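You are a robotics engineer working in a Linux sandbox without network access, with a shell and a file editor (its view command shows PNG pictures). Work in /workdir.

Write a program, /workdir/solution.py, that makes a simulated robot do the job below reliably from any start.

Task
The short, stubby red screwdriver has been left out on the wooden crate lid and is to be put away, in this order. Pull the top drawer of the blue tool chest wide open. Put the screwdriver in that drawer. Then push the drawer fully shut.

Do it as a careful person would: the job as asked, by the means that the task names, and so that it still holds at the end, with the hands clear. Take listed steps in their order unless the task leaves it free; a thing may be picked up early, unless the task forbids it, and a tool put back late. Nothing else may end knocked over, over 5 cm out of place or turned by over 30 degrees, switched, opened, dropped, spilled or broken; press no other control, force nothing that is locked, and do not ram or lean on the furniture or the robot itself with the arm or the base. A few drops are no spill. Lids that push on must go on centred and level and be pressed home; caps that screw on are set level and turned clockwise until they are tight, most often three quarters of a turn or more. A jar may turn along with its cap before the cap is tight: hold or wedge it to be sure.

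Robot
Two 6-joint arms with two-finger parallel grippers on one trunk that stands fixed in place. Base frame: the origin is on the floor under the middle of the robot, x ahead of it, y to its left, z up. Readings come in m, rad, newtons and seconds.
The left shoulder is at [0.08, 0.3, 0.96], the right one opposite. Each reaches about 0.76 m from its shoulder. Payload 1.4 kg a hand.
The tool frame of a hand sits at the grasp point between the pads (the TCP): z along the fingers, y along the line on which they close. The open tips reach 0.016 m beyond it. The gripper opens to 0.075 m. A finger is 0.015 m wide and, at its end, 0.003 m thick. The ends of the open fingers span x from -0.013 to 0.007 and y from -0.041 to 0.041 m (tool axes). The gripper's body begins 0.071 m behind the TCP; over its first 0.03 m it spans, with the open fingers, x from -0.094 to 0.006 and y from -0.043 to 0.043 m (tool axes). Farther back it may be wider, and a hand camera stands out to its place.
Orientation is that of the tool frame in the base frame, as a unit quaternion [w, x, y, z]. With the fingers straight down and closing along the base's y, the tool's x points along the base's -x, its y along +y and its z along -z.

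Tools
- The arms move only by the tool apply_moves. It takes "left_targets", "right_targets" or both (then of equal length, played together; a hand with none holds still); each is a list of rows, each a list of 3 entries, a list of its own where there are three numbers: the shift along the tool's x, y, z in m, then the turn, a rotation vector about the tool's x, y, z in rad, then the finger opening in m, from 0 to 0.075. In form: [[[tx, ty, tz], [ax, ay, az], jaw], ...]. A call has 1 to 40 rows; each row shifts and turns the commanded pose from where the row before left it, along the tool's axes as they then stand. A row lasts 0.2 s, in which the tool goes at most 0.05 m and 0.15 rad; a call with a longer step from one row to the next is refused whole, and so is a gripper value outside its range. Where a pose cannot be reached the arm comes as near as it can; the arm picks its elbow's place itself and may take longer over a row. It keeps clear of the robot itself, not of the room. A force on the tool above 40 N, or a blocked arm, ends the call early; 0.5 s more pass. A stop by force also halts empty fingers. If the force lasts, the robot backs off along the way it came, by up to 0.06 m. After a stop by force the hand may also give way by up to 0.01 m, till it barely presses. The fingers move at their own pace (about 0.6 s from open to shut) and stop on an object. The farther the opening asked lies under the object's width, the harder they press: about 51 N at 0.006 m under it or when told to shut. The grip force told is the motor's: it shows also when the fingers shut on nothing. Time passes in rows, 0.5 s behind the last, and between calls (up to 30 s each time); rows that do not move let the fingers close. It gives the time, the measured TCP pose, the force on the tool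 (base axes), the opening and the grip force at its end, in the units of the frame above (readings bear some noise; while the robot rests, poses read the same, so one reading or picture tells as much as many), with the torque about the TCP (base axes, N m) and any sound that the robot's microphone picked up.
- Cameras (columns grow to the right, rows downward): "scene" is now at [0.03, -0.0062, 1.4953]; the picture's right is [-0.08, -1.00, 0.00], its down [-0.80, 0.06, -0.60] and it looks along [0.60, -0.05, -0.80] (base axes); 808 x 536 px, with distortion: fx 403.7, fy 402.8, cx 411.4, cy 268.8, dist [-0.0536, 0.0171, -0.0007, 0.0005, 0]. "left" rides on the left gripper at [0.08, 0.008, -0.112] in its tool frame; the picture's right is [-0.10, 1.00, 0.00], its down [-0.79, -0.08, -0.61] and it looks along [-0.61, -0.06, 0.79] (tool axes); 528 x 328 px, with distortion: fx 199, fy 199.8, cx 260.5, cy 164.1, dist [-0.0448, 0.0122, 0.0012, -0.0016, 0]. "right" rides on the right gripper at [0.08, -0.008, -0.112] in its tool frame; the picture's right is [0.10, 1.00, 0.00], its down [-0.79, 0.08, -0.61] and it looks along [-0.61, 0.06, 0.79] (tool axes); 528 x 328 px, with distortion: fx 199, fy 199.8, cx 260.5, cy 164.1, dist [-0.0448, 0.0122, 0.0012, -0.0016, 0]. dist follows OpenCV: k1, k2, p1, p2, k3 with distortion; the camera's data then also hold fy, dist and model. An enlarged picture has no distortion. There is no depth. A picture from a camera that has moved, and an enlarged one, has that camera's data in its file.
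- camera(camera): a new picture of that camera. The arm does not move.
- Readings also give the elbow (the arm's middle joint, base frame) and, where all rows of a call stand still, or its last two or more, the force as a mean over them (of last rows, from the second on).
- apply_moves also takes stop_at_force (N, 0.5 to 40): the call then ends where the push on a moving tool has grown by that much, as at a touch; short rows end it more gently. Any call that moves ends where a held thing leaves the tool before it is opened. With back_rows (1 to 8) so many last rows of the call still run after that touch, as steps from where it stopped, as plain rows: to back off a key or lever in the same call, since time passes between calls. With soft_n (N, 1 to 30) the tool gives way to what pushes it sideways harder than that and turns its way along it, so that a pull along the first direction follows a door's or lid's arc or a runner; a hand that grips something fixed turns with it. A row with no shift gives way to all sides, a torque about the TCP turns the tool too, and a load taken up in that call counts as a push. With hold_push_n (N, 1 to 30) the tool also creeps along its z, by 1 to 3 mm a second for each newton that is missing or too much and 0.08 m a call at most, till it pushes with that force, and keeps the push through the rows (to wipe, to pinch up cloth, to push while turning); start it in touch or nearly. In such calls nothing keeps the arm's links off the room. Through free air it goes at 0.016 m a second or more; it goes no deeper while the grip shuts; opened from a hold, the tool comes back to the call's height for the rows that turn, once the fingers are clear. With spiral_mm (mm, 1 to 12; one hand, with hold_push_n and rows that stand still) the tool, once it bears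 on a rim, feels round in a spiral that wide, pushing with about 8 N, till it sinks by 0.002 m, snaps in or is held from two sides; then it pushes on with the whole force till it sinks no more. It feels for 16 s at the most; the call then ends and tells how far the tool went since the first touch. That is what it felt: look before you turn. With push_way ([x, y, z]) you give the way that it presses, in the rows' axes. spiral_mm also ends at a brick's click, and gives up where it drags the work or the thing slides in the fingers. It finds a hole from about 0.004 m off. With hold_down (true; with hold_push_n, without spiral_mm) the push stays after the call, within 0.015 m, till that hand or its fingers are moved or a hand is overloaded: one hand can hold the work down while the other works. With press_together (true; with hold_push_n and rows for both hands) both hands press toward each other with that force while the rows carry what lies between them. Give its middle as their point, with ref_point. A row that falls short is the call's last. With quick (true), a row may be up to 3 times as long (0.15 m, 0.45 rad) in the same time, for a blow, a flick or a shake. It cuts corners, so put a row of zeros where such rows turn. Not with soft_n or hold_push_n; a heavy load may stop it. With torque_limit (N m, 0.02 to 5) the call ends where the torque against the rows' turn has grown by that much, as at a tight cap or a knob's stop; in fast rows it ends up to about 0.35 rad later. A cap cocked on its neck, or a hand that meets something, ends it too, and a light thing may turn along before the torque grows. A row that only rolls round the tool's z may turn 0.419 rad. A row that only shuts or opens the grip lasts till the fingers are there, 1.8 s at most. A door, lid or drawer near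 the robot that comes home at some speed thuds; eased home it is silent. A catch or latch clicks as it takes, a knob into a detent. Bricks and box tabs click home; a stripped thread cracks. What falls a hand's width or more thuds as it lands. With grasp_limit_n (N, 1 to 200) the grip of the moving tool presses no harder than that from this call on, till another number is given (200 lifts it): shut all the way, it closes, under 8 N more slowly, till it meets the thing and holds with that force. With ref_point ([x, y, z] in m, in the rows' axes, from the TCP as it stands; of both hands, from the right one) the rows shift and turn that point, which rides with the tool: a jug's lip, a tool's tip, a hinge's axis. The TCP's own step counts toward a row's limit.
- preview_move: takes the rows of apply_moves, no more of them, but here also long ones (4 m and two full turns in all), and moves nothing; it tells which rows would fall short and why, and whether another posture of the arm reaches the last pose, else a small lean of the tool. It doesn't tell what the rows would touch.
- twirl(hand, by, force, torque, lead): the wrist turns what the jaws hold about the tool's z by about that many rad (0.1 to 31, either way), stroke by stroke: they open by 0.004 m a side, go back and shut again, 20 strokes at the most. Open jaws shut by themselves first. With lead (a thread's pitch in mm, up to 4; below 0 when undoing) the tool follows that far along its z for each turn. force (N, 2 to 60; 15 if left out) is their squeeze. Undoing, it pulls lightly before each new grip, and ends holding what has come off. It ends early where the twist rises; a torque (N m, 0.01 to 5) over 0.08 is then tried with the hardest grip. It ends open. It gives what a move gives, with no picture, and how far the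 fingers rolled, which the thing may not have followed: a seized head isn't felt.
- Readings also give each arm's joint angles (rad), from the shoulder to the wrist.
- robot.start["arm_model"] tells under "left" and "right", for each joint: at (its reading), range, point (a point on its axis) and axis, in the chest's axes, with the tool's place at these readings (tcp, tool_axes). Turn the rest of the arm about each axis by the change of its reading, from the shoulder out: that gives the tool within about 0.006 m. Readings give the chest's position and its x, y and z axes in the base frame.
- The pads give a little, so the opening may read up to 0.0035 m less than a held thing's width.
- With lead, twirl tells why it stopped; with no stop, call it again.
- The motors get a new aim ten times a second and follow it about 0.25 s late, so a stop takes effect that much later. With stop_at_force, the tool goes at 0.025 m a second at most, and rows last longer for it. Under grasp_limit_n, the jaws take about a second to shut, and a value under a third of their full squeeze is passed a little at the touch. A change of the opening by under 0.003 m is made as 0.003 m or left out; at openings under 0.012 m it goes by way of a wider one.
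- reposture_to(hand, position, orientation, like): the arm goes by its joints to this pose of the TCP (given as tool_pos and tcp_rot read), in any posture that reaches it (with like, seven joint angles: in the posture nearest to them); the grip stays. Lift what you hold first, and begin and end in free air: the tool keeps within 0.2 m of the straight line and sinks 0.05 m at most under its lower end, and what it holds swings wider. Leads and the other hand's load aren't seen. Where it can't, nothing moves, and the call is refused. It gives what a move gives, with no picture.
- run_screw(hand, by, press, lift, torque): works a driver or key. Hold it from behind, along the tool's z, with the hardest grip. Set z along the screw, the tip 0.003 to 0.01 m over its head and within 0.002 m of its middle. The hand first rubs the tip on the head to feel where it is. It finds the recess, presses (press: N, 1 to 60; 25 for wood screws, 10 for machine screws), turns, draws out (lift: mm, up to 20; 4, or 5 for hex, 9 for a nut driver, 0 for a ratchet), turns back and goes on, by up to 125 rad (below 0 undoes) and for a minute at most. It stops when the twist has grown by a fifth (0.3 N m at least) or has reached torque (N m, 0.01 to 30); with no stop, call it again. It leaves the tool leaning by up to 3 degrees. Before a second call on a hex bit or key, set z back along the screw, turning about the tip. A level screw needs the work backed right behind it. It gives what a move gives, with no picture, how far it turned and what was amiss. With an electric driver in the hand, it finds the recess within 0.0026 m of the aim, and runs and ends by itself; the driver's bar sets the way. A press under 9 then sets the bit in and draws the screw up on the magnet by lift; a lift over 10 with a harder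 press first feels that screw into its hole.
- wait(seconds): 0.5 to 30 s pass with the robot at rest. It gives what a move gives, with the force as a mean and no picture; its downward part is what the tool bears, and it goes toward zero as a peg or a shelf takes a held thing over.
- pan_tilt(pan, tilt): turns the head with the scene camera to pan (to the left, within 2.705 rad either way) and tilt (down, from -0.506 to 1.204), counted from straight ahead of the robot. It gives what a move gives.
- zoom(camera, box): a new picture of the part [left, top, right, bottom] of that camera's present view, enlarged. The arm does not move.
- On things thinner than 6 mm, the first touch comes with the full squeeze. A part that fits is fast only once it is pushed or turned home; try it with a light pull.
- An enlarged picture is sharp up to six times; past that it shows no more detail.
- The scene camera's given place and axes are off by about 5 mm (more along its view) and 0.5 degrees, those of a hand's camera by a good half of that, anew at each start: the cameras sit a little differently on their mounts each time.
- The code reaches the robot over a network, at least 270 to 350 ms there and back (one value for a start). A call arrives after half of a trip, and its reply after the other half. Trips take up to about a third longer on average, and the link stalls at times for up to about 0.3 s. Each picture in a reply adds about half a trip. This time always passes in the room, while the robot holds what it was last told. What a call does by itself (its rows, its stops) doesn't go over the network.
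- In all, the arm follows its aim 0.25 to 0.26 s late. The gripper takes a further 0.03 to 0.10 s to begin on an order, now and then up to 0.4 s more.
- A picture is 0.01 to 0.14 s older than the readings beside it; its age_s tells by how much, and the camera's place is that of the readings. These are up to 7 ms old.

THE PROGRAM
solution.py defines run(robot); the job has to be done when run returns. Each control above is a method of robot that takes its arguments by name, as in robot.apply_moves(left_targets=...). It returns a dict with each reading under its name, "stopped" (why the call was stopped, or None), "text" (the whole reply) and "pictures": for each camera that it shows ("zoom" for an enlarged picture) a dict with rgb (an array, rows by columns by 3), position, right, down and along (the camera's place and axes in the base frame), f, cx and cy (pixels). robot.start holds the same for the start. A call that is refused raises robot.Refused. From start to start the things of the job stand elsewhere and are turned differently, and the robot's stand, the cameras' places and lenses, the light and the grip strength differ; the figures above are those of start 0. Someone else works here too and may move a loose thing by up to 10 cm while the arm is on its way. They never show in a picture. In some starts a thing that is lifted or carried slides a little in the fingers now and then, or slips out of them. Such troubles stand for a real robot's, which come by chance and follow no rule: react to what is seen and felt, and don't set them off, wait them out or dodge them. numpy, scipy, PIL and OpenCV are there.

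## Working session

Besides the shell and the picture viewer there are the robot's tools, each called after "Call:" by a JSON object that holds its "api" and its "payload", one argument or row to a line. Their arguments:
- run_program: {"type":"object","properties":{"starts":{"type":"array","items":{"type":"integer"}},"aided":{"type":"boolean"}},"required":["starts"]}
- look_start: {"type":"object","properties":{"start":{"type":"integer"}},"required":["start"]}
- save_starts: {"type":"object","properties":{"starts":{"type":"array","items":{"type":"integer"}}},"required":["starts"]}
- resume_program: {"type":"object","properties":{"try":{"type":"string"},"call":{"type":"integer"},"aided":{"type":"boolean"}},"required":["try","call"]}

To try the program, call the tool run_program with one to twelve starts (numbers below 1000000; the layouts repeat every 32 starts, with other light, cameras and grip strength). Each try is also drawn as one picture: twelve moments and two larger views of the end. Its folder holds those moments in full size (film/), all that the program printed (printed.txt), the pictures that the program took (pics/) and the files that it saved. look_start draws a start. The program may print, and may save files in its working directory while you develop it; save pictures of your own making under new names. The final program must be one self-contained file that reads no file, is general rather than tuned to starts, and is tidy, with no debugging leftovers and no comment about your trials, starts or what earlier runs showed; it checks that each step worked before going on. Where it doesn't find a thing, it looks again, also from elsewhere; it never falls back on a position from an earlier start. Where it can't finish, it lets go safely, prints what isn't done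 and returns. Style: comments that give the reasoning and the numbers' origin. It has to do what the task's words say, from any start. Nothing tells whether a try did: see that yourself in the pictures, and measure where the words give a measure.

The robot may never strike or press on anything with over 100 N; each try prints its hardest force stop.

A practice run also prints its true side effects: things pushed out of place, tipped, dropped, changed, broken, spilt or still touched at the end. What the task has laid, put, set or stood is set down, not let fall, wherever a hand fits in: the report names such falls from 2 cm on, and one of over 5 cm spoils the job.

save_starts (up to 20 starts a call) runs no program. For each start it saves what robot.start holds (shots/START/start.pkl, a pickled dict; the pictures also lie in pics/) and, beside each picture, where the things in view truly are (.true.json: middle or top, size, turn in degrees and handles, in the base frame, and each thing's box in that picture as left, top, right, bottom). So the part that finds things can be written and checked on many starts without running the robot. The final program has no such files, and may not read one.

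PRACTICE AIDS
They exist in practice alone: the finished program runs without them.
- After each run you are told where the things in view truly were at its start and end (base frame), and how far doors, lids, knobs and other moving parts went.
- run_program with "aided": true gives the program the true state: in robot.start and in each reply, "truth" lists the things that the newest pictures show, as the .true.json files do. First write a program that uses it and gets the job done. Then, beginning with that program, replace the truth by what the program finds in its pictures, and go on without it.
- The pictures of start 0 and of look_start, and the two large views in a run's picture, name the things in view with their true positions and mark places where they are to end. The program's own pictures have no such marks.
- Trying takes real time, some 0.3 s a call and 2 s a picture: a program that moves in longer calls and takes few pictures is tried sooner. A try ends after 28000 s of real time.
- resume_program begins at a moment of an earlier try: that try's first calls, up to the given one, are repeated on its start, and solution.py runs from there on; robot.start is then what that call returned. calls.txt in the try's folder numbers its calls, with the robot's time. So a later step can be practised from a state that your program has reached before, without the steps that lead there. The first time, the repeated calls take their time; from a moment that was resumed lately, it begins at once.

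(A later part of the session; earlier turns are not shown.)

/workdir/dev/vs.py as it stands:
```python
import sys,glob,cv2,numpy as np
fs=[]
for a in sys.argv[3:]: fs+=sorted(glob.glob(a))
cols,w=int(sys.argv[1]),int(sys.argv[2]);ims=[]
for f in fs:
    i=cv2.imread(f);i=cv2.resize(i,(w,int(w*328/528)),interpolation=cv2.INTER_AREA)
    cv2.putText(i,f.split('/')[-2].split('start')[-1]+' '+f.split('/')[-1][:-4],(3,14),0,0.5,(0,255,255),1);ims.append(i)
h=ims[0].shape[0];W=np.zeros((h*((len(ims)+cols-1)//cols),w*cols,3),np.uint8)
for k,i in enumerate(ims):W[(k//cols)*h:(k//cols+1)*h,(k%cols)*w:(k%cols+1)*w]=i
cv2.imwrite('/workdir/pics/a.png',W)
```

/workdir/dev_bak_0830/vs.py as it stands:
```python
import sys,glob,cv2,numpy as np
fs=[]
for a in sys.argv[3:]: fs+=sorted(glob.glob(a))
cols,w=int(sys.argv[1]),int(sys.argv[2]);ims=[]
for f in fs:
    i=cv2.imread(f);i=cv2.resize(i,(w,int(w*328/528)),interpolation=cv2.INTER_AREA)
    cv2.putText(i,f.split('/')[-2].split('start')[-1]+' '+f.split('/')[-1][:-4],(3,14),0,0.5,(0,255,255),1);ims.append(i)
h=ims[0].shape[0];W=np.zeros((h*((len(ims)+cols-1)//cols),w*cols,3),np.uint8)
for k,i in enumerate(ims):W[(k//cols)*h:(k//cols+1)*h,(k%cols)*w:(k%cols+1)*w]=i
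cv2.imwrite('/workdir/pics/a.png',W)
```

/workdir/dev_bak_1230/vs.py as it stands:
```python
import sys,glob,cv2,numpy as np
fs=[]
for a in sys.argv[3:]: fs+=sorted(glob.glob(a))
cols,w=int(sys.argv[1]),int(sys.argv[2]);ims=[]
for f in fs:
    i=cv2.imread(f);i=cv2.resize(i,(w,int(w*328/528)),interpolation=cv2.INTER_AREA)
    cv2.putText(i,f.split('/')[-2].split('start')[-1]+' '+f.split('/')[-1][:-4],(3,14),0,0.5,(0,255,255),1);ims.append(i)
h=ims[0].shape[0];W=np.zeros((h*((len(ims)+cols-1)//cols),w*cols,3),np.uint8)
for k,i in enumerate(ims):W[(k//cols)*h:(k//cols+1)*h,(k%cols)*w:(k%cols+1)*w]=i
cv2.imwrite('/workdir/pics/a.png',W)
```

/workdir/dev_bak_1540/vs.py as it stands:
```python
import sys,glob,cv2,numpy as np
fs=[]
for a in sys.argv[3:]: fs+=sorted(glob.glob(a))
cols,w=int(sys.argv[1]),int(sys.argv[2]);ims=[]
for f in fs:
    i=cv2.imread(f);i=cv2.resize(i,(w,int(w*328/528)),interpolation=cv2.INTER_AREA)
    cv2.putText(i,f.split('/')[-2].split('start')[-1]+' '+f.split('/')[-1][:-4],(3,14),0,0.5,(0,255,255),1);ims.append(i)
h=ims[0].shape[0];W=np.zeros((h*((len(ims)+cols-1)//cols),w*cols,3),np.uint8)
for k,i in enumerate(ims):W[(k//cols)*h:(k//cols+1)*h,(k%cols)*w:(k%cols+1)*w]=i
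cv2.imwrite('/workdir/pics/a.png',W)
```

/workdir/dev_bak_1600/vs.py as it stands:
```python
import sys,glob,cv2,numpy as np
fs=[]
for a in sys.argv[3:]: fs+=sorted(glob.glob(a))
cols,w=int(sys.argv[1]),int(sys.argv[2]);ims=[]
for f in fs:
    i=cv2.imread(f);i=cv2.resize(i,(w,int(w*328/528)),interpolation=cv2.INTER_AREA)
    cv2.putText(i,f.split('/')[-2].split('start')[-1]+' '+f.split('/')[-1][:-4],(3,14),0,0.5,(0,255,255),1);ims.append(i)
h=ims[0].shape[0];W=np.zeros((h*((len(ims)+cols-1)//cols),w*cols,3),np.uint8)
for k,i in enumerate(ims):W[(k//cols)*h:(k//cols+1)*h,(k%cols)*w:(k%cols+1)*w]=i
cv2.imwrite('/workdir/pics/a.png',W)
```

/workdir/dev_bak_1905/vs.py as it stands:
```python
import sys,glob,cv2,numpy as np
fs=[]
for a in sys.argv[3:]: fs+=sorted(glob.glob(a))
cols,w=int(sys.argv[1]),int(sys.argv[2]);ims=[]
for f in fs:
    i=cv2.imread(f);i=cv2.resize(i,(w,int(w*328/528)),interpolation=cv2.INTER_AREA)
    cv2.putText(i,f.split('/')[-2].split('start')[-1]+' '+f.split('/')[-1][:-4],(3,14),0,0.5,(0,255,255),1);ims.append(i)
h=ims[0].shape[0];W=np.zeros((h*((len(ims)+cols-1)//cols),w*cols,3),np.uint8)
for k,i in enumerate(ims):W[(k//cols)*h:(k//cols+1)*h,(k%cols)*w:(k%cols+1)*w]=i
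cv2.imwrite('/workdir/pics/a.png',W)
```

Call:
{"api": "run_program", "payload": {
  "starts": [141865,916936,8774,222833,814381,229135,177117,917987,177765,306529,332071,211758]
}}

```text
start 141865: the program ran to its end; ended at 166 s after 92 calls; force stops 0; side effects: none; picture: runs/048_start141865/film.png
truly, at the start (base frame, m): top tool chest drawer middle [0.961, -0.21, 0.872], slid to 0.0 (shut 0.0, open 0.375)
truly, at the end (base frame, m): top tool chest drawer middle [0.961, -0.21, 0.872], slid to 0.0001 (shut 0.0, open 0.375); stubby screwdriver middle [0.963, -0.041, 0.869], turned 82.0 degrees
truly, parts that move: top tool chest drawer slides from 0 (shut) to 375 (open) mm: 0 at the start, 0 to 375 on the way, 0.1 at the end; second tool chest drawer slides from 0 (shut) to 375 (open) mm: 0 at the start, 0 to 0 on the way, 0 at the end; third tool chest drawer slides from 0 (shut) to 375 (open) mm: 0 at the start, 0 to 0 on the way, 0 at the end; fourth tool chest drawer slides from 0 (shut) to 375 (open) mm: 0 at the start, 0 to 0 on the way, 0 at the end; bronze bush slides from 0 (shut) to 12 (open) mm: 0 at the start, 0 to 0 on the way, 0 at the end; press button slides from 0 (shut) to 6 (open) mm: -0 at the start, -0 to -0 on the way, -0 at the end; press ram slides from 0 (shut) to 60 (open) mm: -0 at the start, -0 to -0 on the way, -0 at the end
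The screwdriver is in the top drawer, and the drawer is shut.

start 916936: the program ran to its end; ended at 171 s after 101 calls; force stops 0; side effects: none; picture: runs/048_start916936/film.png
truly, at the start (base frame, m): top tool chest drawer middle [0.911, -0.26, 0.872], slid to 0.0 (shut 0.0, open 0.375); stubby screwdriver middle [0.639, 0.349, 0.816], turned -125.0 degrees; bronze bush middle [0.8, 0.4, 0.832], slid to 0.0 (shut 0.0, open 0.012); rod gland middle [0.8, 0.4, 0.815], turned -90.0 degrees; nut driver middle [0.835, -0.262, 0.975], turned -91.0 degrees
truly, at the end (base frame, m): top tool chest drawer middle [0.911, -0.26, 0.872], slid to 0.0001 (shut 0.0, open 0.375); stubby screwdriver middle [0.896, -0.017, 0.868], turned 114.0 degrees; adjustable spanner middle [0.656, 0.71, 0.808], turned -65.0 degrees; nut driver middle [0.835, -0.262, 0.975], turned -91.0 degrees
truly, parts that move: top tool chest drawer slides from 0 (shut) to 375 (open) mm: 0 at the start, 0 to 375 on the way, 0.1 at the end; bronze bush slides from 0 (shut) to 12 (open) mm: 0 at the start, 0 to 0 on the way, 0 at the end; second tool chest drawer slides from 0 (shut) to 375 (open) mm: 0 at the start, 0 to 0 on the way, 0 at the end; third tool chest drawer slides from 0 (shut) to 375 (open) mm: 0 at the start, 0 to 0 on the way, 0 at the end; fourth tool chest drawer slides from 0 (shut) to 375 (open) mm: 0 at the start, 0 to 0 on the way, 0 at the end; press ram slides from 0 (shut) to 60 (open) mm: -0 at the start, -0 to -0 on the way, -0 at the end; press button slides from 0 (shut) to 6 (open) mm: -0 at the start, -0 to -0 on the way, -0 at the end
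The screwdriver is in the top drawer, and the drawer is shut.

start 8774: the program ran to its end; ended at 194 s after 107 calls; force stops 1, the hardest at 40 N; side effects: none; picture: runs/048_start8774/film.png
truly, at the start (base frame, m): top tool chest drawer middle [0.961, -0.36, 0.872], slid to 0.0 (shut 0.0, open 0.375); adjustable spanner middle [0.64, 0.647, 0.808], turned -65.0 degrees; steel parts dish middle [0.78, 0.517, 0.821], turned -90.0 degrees
truly, at the end (base frame, m): top tool chest drawer middle [0.961, -0.36, 0.872], slid to 0.0004 (shut 0.0, open 0.375); stubby screwdriver middle [0.968, -0.154, 0.866], turned -164.0 degrees; adjustable spanner middle [0.64, 0.647, 0.808], turned -65.0 degrees; steel parts dish middle [0.78, 0.517, 0.821], turned -90.0 degrees
truly, parts that move: top tool chest drawer slides from 0 (shut) to 375 (open) mm: 0 at the start, 0 to 375 on the way, 0.4 at the end; second tool chest drawer slides from 0 (shut) to 375 (open) mm: 0 at the start, 0 to 0 on the way, 0 at the end; third tool chest drawer slides from 0 (shut) to 375 (open) mm: 0 at the start, 0 to 0 on the way, 0 at the end; fourth tool chest drawer slides from 0 (shut) to 375 (open) mm: 0 at the start, 0 to 0 on the way, 0 at the end; bronze bush slides from 0 (shut) to 12 (open) mm: 0 at the start, 0 to 0 on the way, 0 at the end; press button slides from 0 (shut) to 6 (open) mm: -0 at the start, -0 to -0 on the way, -0 at the end; press ram slides from 0 (shut) to 60 (open) mm: -0 at the start, -0 to -0 on the way, -0 at the end; pressure knob turns from 0 (shut) to 270 (open) degrees: 0 at the start, 0 to 0 on the way, 0 at the end
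The screwdriver is in the top drawer, and the drawer is shut.

start 222833: the program ran to its end; ended at 184 s after 109 calls; force stops 0; side effects: none; picture: runs/048_start222833/film.png
truly, at the start (base frame, m): top tool chest drawer middle [0.961, -0.21, 0.872], slid to 0.0 (shut 0.0, open 0.375); stubby screwdriver middle [0.661, 0.393, 0.816], turned 170.0 degrees
truly, at the end (base frame, m): top tool chest drawer middle [0.961, -0.21, 0.872], slid to 0.0 (shut 0.0, open 0.375); stubby screwdriver middle [0.981, -0.04, 0.868], turned -115.0 degrees; top tool chest drawer inside top [1.051, -0.21, 0.852], turned -90.0 degrees
truly, parts that move: top tool chest drawer slides from 0 (shut) to 375 (open) mm: 0 at the start, 0 to 375 on the way, 0 at the end; second tool chest drawer slides from 0 (shut) to 375 (open) mm: 0 at the start, 0 to 0 on the way, 0 at the end; third tool chest drawer slides from 0 (shut) to 375 (open) mm: 0 at the start, 0 to 0 on the way, 0 at the end; fourth tool chest drawer slides from 0 (shut) to 375 (open) mm: 0 at the start, 0 to 0 on the way, 0 at the end; bronze bush slides from 0 (shut) to 12 (open) mm: 0 at the start, 0 to 0 on the way, 0 at the end; press ram slides from 0 (shut) to 60 (open) mm: -0 at the start, -0 to -0 on the way, -0 at the end; press button slides from 0 (shut) to 6 (open) mm: -0 at the start, -0 to -0 on the way, -0 at the end
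The screwdriver is in the top drawer, and the drawer is shut.

start 814381: the program ran to its end; ended at 170 s after 96 calls; force stops 0; side effects: none; picture: runs/048_start814381/film.png
truly, at the start (base frame, m): top tool chest drawer middle [0.961, -0.26, 0.872], slid to 0.0 (shut 0.0, open 0.375); stubby screwdriver middle [0.7, 0.32, 0.816], turned 8.0 degrees
truly, at the end (base frame, m): top tool chest drawer middle [0.961, -0.26, 0.872], slid to 0.0002 (shut 0.0, open 0.375); stubby screwdriver middle [0.977, -0.161, 0.868], turned -72.0 degrees; adjustable spanner middle [0.64, 0.75, 0.808], turned -65.0 degrees
truly, parts that move: top tool chest drawer slides from 0 (shut) to 375 (open) mm: 0 at the start, 0 to 375 on the way, 0.2 at the end; second tool chest drawer slides from 0 (shut) to 375 (open) mm: 0 at the start, 0 to 0 on the way, 0 at the end; third tool chest drawer slides from 0 (shut) to 375 (open) mm: 0 at the start, 0 to 0 on the way, 0 at the end; fourth tool chest drawer slides from 0 (shut) to 375 (open) mm: 0 at the start, 0 to 0 on the way, 0 at the end; bronze bush slides from 0 (shut) to 12 (open) mm: 0 at the start, 0 to 0 on the way, 0 at the end; press ram slides from 0 (shut) to 60 (open) mm: -0 at the start, -0 to -0 on the way, -0 at the end; press button slides from 0 (shut) to 6 (open) mm: -0 at the start, -0 to -0 on the way, -0 at the end
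The screwdriver is in the top drawer, and the drawer is shut.

start 229135: the program ran to its end; ended at 216 s after 130 calls; force stops 0; side effects: none; picture: runs/048_start229135/film.png
truly, at the start (base frame, m): top tool chest drawer middle [0.961, -0.21, 0.872], slid to 0.0 (shut 0.0, open 0.375); stubby screwdriver middle [0.627, 0.548, 0.816], turned 64.0 degrees
truly, at the end (base frame, m): top tool chest drawer middle [0.961, -0.21, 0.872], slid to 0.0001 (shut 0.0, open 0.375); stubby screwdriver middle [0.958, -0.049, 0.869], turned 104.0 degrees
truly, parts that move: top tool chest drawer slides from 0 (shut) to 375 (open) mm: 0 at the start, 0 to 375 on the way, 0.1 at the end; second tool chest drawer slides from 0 (shut) to 375 (open) mm: 0 at the start, 0 to 0 on the way, 0 at the end; third tool chest drawer slides from 0 (shut) to 375 (open) mm: 0 at the start, 0 to 0 on the way, 0 at the end; fourth tool chest drawer slides from 0 (shut) to 375 (open) mm: 0 at the start, 0 to 0 on the way, 0 at the end; bronze bush slides from 0 (shut) to 12 (open) mm: 0 at the start, 0 to 0 on the way, 0 at the end; press button slides from 0 (shut) to 6 (open) mm: -0 at the start, -0 to -0 on the way, -0 at the end; press ram slides from 0 (shut) to 60 (open) mm: -0 at the start, -0 to -0 on the way, -0 at the end
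The screwdriver is in the top drawer, and the drawer is shut.

start 177117: the program ran to its end; ended at 156 s after 89 calls; force stops 0; side effects: none; picture: runs/048_start177117/film.png
truly, at the start (base frame, m): top tool chest drawer middle [0.961, -0.26, 0.872], slid to 0.0 (shut 0.0, open 0.375); stubby screwdriver middle [0.71, 0.355, 0.816], turned 38.0 degrees; adjustable spanner middle [0.64, 0.677, 0.808], turned -65.0 degrees
truly, at the end (base frame, m): top tool chest drawer middle [0.961, -0.26, 0.872], slid to 0.0001 (shut 0.0, open 0.375); stubby screwdriver middle [0.942, -0.159, 0.869], turned -82.0 degrees; adjustable spanner middle [0.64, 0.677, 0.808], turned -65.0 degrees; steel parts dish middle [0.78, 0.547, 0.821], turned -90.0 degrees
truly, parts that move: top tool chest drawer slides from 0 (shut) to 375 (open) mm: 0 at the start, 0 to 375 on the way, 0.1 at the end; second tool chest drawer slides from 0 (shut) to 375 (open) mm: 0 at the start, 0 to 0 on the way, 0 at the end; third tool chest drawer slides from 0 (shut) to 375 (open) mm: 0 at the start, 0 to 0 on the way, 0 at the end; fourth tool chest drawer slides from 0 (shut) to 375 (open) mm: 0 at the start, 0 to 0 on the way, 0 at the end; bronze bush slides from 0 (shut) to 12 (open) mm: 0 at the start, 0 to 0 on the way, 0 at the end; press ram slides from 0 (shut) to 60 (open) mm: -0 at the start, -0 to -0 on the way, -0 at the end; press button slides from 0 (shut) to 6 (open) mm: -0 at the start, -0 to -0 on the way, -0 at the end
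The screwdriver is in the top drawer, and the drawer is shut.

start 917987: the program ran to its end; ended at 166 s after 101 calls; force stops 0; side effects: none; picture: runs/048_start917987/film.png
truly, at the start (base frame, m): top tool chest drawer middle [0.961, -0.26, 0.872], slid to 0.0 (shut 0.0, open 0.375); stubby screwdriver middle [0.66, 0.424, 0.816], turned 139.0 degrees
truly, at the end (base frame, m): top tool chest drawer middle [0.961, -0.26, 0.872], slid to 0.0002 (shut 0.0, open 0.375); stubby screwdriver middle [0.911, -0.086, 0.868], turned 179.0 degrees; top tool chest drawer inside top [1.051, -0.26, 0.852], turned -90.0 degrees; adjustable spanner middle [0.692, 0.71, 0.808], turned -65.0 degrees
truly, parts that move: top tool chest drawer slides from 0 (shut) to 375 (open) mm: 0 at the start, 0 to 375 on the way, 0.2 at the end; second tool chest drawer slides from 0 (shut) to 375 (open) mm: 0 at the start, 0 to 0 on the way, 0 at the end; third tool chest drawer slides from 0 (shut) to 375 (open) mm: 0 at the start, 0 to 0 on the way, 0 at the end; fourth tool chest drawer slides from 0 (shut) to 375 (open) mm: 0 at the start, 0 to 0 on the way, 0 at the end; bronze bush slides from 0 (shut) to 12 (open) mm: 0 at the start, 0 to 0 on the way, 0 at the end; press button slides from 0 (shut) to 6 (open) mm: -0 at the start, -0 to -0 on the way, -0 at the end; press ram slides from 0 (shut) to 60 (open) mm: -0 at the start, -0 to -0 on the way, -0 at the end
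The screwdriver is in the top drawer, and the drawer is shut.

start 177765: the program ran to its end; ended at 175 s after 103 calls; force stops 0; side effects: none; picture: runs/048_start177765/film.png
truly, at the start (base frame, m): top tool chest drawer middle [0.961, -0.26, 0.872], slid to 0.0 (shut 0.0, open 0.375); stubby screwdriver middle [0.625, 0.488, 0.816], turned -145.0 degrees; adjustable spanner middle [0.64, 0.676, 0.808], turned -65.0 degrees
truly, at the end (base frame, m): top tool chest drawer middle [0.961, -0.26, 0.872], slid to 0.0001 (shut 0.0, open 0.375); stubby screwdriver middle [0.976, -0.011, 0.866], turned 95.0 degrees; adjustable spanner middle [0.64, 0.676, 0.808], turned -65.0 degrees
truly, parts that move: top tool chest drawer slides from 0 (shut) to 375 (open) mm: 0 at the start, 0 to 375 on the way, 0.1 at the end; second tool chest drawer slides from 0 (shut) to 375 (open) mm: 0 at the start, 0 to 0 on the way, 0 at the end; third tool chest drawer slides from 0 (shut) to 375 (open) mm: 0 at the start, 0 to 0 on the way, 0 at the end; fourth tool chest drawer slides from 0 (shut) to 375 (open) mm: 0 at the start, 0 to 0 on the way, 0 at the end; bronze bush slides from 0 (shut) to 12 (open) mm: 0 at the start, 0 to 0 on the way, 0 at the end; press button slides from 0 (shut) to 6 (open) mm: -0 at the start, -0 to -0 on the way, -0 at the end; press ram slides from 0 (shut) to 60 (open) mm: -0 at the start, -0 to -0 on the way, -0 at the end
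The screwdriver is in the top drawer, and the drawer is shut.

start 306529: the program ran to its end; ended at 162 s after 98 calls; force stops 0; side effects: none; picture: runs/048_start306529/film.png
truly, at the start (base frame, m): top tool chest drawer middle [0.961, -0.21, 0.872], slid to 0.0 (shut 0.0, open 0.375); stubby screwdriver middle [0.725, 0.391, 0.816], turned 13.0 degrees
truly, at the end (base frame, m): top tool chest drawer middle [0.961, -0.21, 0.872], slid to 0.0001 (shut 0.0, open 0.375); stubby screwdriver middle [0.965, 0.006, 0.868], turned -69.0 degrees
truly, parts that move: top tool chest drawer slides from 0 (shut) to 375 (open) mm: 0 at the start, 0 to 375 on the way, 0.1 at the end; second tool chest drawer slides from 0 (shut) to 375 (open) mm: 0 at the start, 0 to 0 on the way, 0 at the end; third tool chest drawer slides from 0 (shut) to 375 (open) mm: 0 at the start, 0 to 0 on the way, 0 at the end; fourth tool chest drawer slides from 0 (shut) to 375 (open) mm: 0 at the start, 0 to 0 on the way, 0 at the end; bronze bush slides from 0 (shut) to 12 (open) mm: 0 at the start, 0 to 0 on the way, 0 at the end; press ram slides from 0 (shut) to 60 (open) mm: -0 at the start, -0 to -0 on the way, -0 at the end; press button slides from 0 (shut) to 6 (open) mm: -0 at the start, -0 to -0 on the way, -0 at the end
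The screwdriver is in the top drawer, and the drawer is shut.

start 332071: the program ran to its end; ended at 253 s after 160 calls; force stops 0; side effects: none; picture: runs/048_start332071/film.png
truly, at the start (base frame, m): top tool chest drawer middle [0.911, -0.21, 0.872], slid to 0.0 (shut 0.0, open 0.375); stubby screwdriver middle [0.614, 0.485, 0.816], turned -112.0 degrees; bronze bush middle [0.8, 0.45, 0.832], slid to 0.0 (shut 0.0, open 0.012); rod gland middle [0.8, 0.45, 0.815], turned -90.0 degrees
truly, at the end (base frame, m): top tool chest drawer middle [0.911, -0.21, 0.872], slid to 0.0002 (shut 0.0, open 0.375); stubby screwdriver middle [0.879, 0.037, 0.869], turned 120.0 degrees; nut driver middle [0.835, -0.212, 0.975], turned -91.0 degrees; steel parts dish middle [0.73, 0.664, 0.821], turned -90.0 degrees; bronze bush middle [0.8, 0.45, 0.832], slid to 0.0 (shut 0.0, open 0.012)
truly, parts that move: top tool chest drawer slides from 0 (shut) to 375 (open) mm: 0 at the start, 0 to 375 on the way, 0.2 at the end; bronze bush slides from 0 (shut) to 12 (open) mm: 0 at the start, 0 to 0 on the way, 0 at the end; second tool chest drawer slides from 0 (shut) to 375 (open) mm: 0 at the start, 0 to 0 on the way, 0 at the end; third tool chest drawer slides from 0 (shut) to 375 (open) mm: 0 at the start, 0 to 0 on the way, 0 at the end; fourth tool chest drawer slides from 0 (shut) to 375 (open) mm: 0 at the start, 0 to 0 on the way, 0 at the end; press button slides from 0 (shut) to 6 (open) mm: -0 at the start, -0 to -0 on the way, -0 at the end; press ram slides from 0 (shut) to 60 (open) mm: -0 at the start, -0 to -0 on the way, -0 at the end; pressure knob turns from 0 (shut) to 270 (open) degrees: 0 at the start, 0 to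 0 on the way, 0 at the end
The screwdriver is in the top drawer, and the drawer is shut.

start 211758: the program ran to its end; ended at 165 s after 96 calls; force stops 0; side effects: none; picture: runs/048_start211758/film.png
truly, at the start (base frame, m): top tool chest drawer middle [0.961, -0.26, 0.872], slid to 0.0 (shut 0.0, open 0.375); stubby screwdriver middle [0.65, 0.422, 0.816], turned 103.0 degrees
truly, at the end (base frame, m): top tool chest drawer middle [0.961, -0.26, 0.872], slid to 0.0001 (shut 0.0, open 0.375); stubby screwdriver middle [0.953, -0.051, 0.868], turned -100.0 degrees; adjustable spanner middle [0.64, 0.681, 0.808], turned -65.0 degrees
truly, parts that move: top tool chest drawer slides from 0 (shut) to 375 (open) mm: 0 at the start, 0 to 375 on the way, 0.1 at the end; second tool chest drawer slides from 0 (shut) to 375 (open) mm: 0 at the start, 0 to 0 on the way, 0 at the end; third tool chest drawer slides from 0 (shut) to 375 (open) mm: 0 at the start, 0 to 0 on the way, 0 at the end; fourth tool chest drawer slides from 0 (shut) to 375 (open) mm: 0 at the start, 0 to 0 on the way, 0 at the end; bronze bush slides from 0 (shut) to 12 (open) mm: 0 at the start, 0 to 0 on the way, 0 at the end; press button slides from 0 (shut) to 6 (open) mm: -0 at the start, -0 to -0 on the way, -0 at the end; press ram slides from 0 (shut) to 60 (open) mm: -0 at the start, -0 to -0 on the way, -0 at the end
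The screwdriver is in the top drawer, and the drawer is shut.
```

```bash
cd /workdir; cat > dev/pat.py <<'E'
import sys,glob
for a in sys.argv[1:]:
  for d in sorted(glob.glob('/workdir/runs/%s_*'%a)):
    L=[l.split() for l in open(d+'/calls.txt')]
    print(d.split('/')[-1],''.join({'apply_moves':'.','pan_tilt':'P','camera':'c','zoom':'z'}[l[3]] for l in L))
E
python3 dev/pat.py 048; python3 dev/vs.py 5 320 "runs/048_start332071/pics/0[3-9]*_zoom.png" "runs/048_start332071/pics/1*_zoom.png" "runs/048_start229135/pics/0[3-9]*_zoom.png" "runs/048_start229135/pics/1*_zoom.png"
```

```text
048_start141865 ..Pcz..c.........................Pcz.cz.......cz....cz.cz..................c.............Pcz
048_start177117 ..Pcz..c...........................Pcz.cz..........cz....cz.cz...........c............Pcz
048_start177765 ..Pcz..c.........................Pcz.cz.Pcz.cz..........cz.......cz.cz.................c............Pcz
048_start211758 ..Pcz..c..............................Pcz.cz.......cz...cz..cz.................c.............Pcz
048_start222833 ..Pcz..c...........................Pcz.cz...........cz...........Pcz.cz.........cz......cz..c.............Pcz
048_start229135 ..Pcz..c...............................Pcz.cz...........cz........cz..c.Pc.Pcz.cz.......cz.....cz.cz..............c............Pcz
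048_start306529 ..Pcz..c...........................Pcz.cz...........cz.......cz.cz................c............Pcz
048_start332071 ..Pcz..c.............................Pcz.cz.cz.........cz...........Pcz.cz................cz....Pcz.cz...........cz........cz.cz...............c.............Pcz
048_start814381 ..Pcz..c..........................Pcz.cz.Pcz.cz.......cz....cz.cz...............c............Pcz
048_start8774 ..Pcz..c.....................................Pcz.cz.Pcz.cz........cz...cz..cz...........c...............Pcz
048_start916936 ..Pcz..c..................................Pcz.cz.......cz........cz.cz...............c............Pcz
048_start917987 ..Pcz..c................................Pcz.cz...........cz......cz.cz..............c.............Pcz
```

View /workdir/pics/a.png

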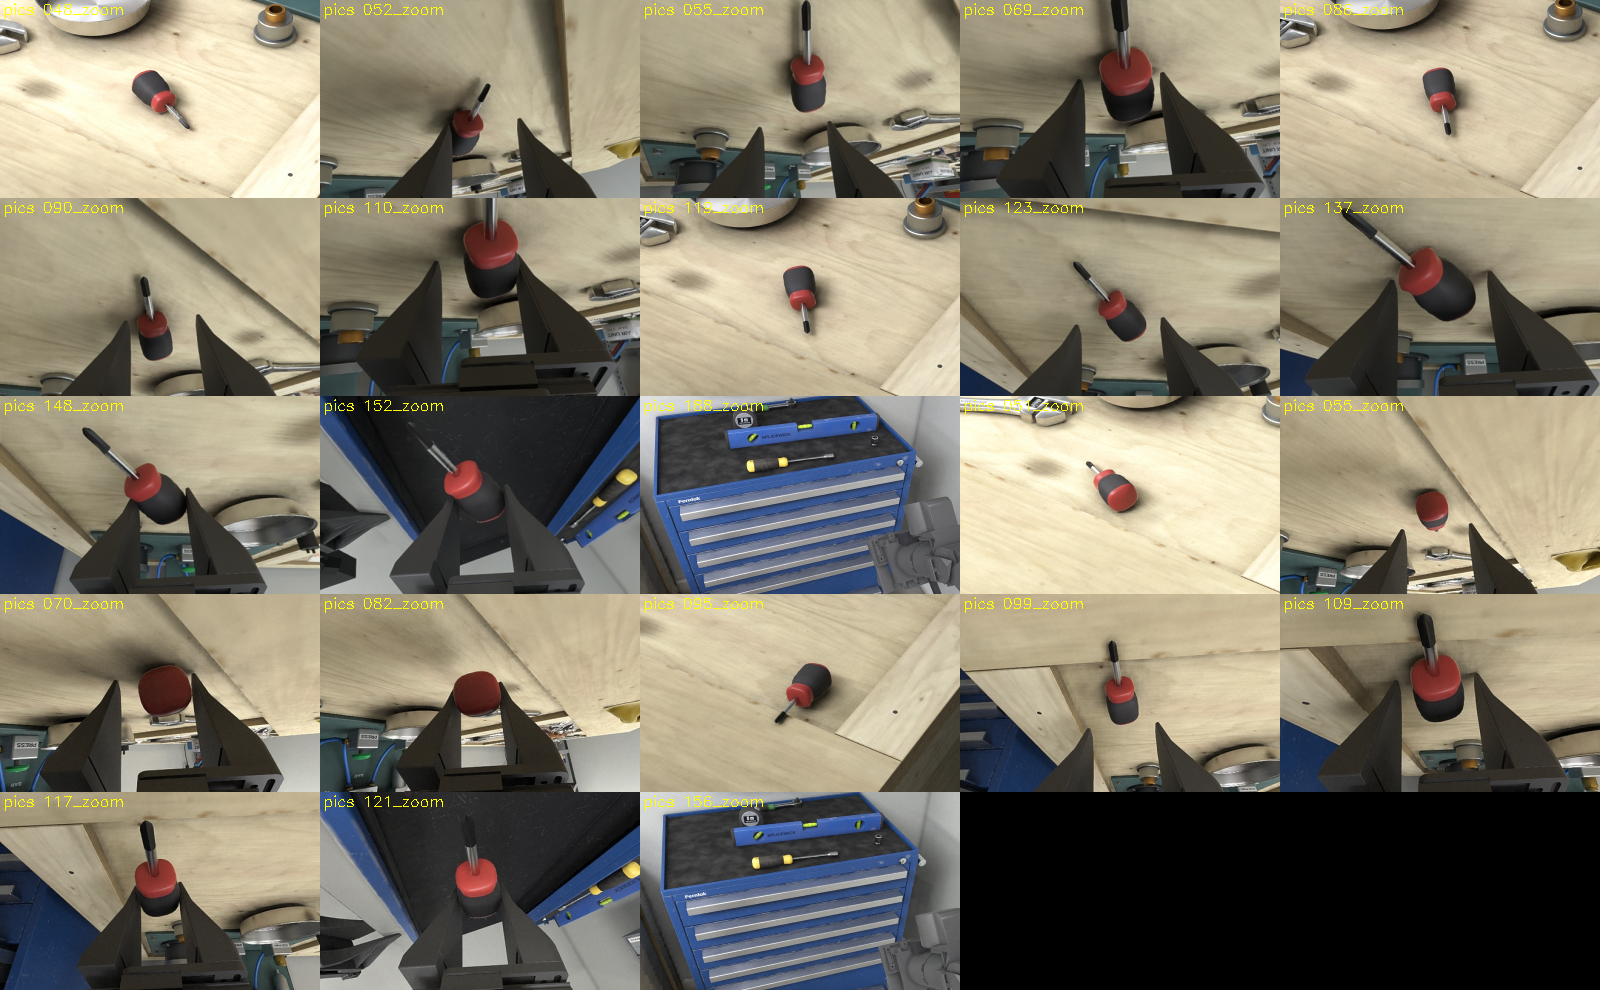

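```bash
cd /workdir; d=runs/048_start222833; awk '{printf "%s:%s:%s  ", $1,$2,substr($4,1,3)}' $d/calls.txt | fold -w 200 | sed -n 3,7p; python3 dev/vs.py 4 400 "$d/pics/0[3-9]*_zoom.png" "$d/pics/1*_zoom.png" "$d/pics/1*_left.png" "$d/film/*0[6-9]*.png"; ls $d/film
```

```text
app  33:54.5:app  34:55.5:app  35:57.0:app  36:58.9:pan  37:59.2:cam  38:59.8:zoo  39:66.6:app  40:67.0:cam  41:67.5:zoo  42:69.8:app  43:71.1:app  44:72.3:app  45:73.4:app  46:74.4:app  47:75.5:app  
48:76.5:app  49:77.5:app  50:78.6:app  51:79.6:app  52:80.7:app  53:81.0:cam  54:81.6:zoo  55:83.1:app  56:84.2:app  57:85.2:app  58:86.2:app  59:87.3:app  60:88.3:app  61:89.4:app  62:90.4:app  63:92
.2:app  64:95.0:app  65:101.3:app  66:102.6:pan  67:102.9:cam  68:103.5:zoo  69:111.0:app  70:111.3:cam  71:111.8:zoo  72:114.1:app  73:115.4:app  74:116.7:app  75:117.7:app  76:118.8:app  77:119.8:ap
p  78:120.8:app  79:121.9:app  80:123.0:app  81:123.3:cam  82:123.8:zoo  83:125.4:app  84:126.4:app  85:127.5:app  86:128.5:app  87:130.4:app  88:132.8:app  89:133.2:cam  90:133.7:zoo  91:145.4:app  9
2:147.5:app  93:147.8:cam  94:154.7:app  95:159.9:app  96:161.4:app  97:162.5:app  98:163.5:app  99:164.6:app  100:165.7:app  101:167.0:app  102:168.3:app  103:169.6:app  104:171.4:app  105:173.9:app 
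00_0s.png
01_20s.png
02_31s.png
03_50s.png
04_59s.png
05_78s.png
06_88s.png
07_103s.png
08_118s.png
09_145s.png
10_164s.png
11_184s.png
```

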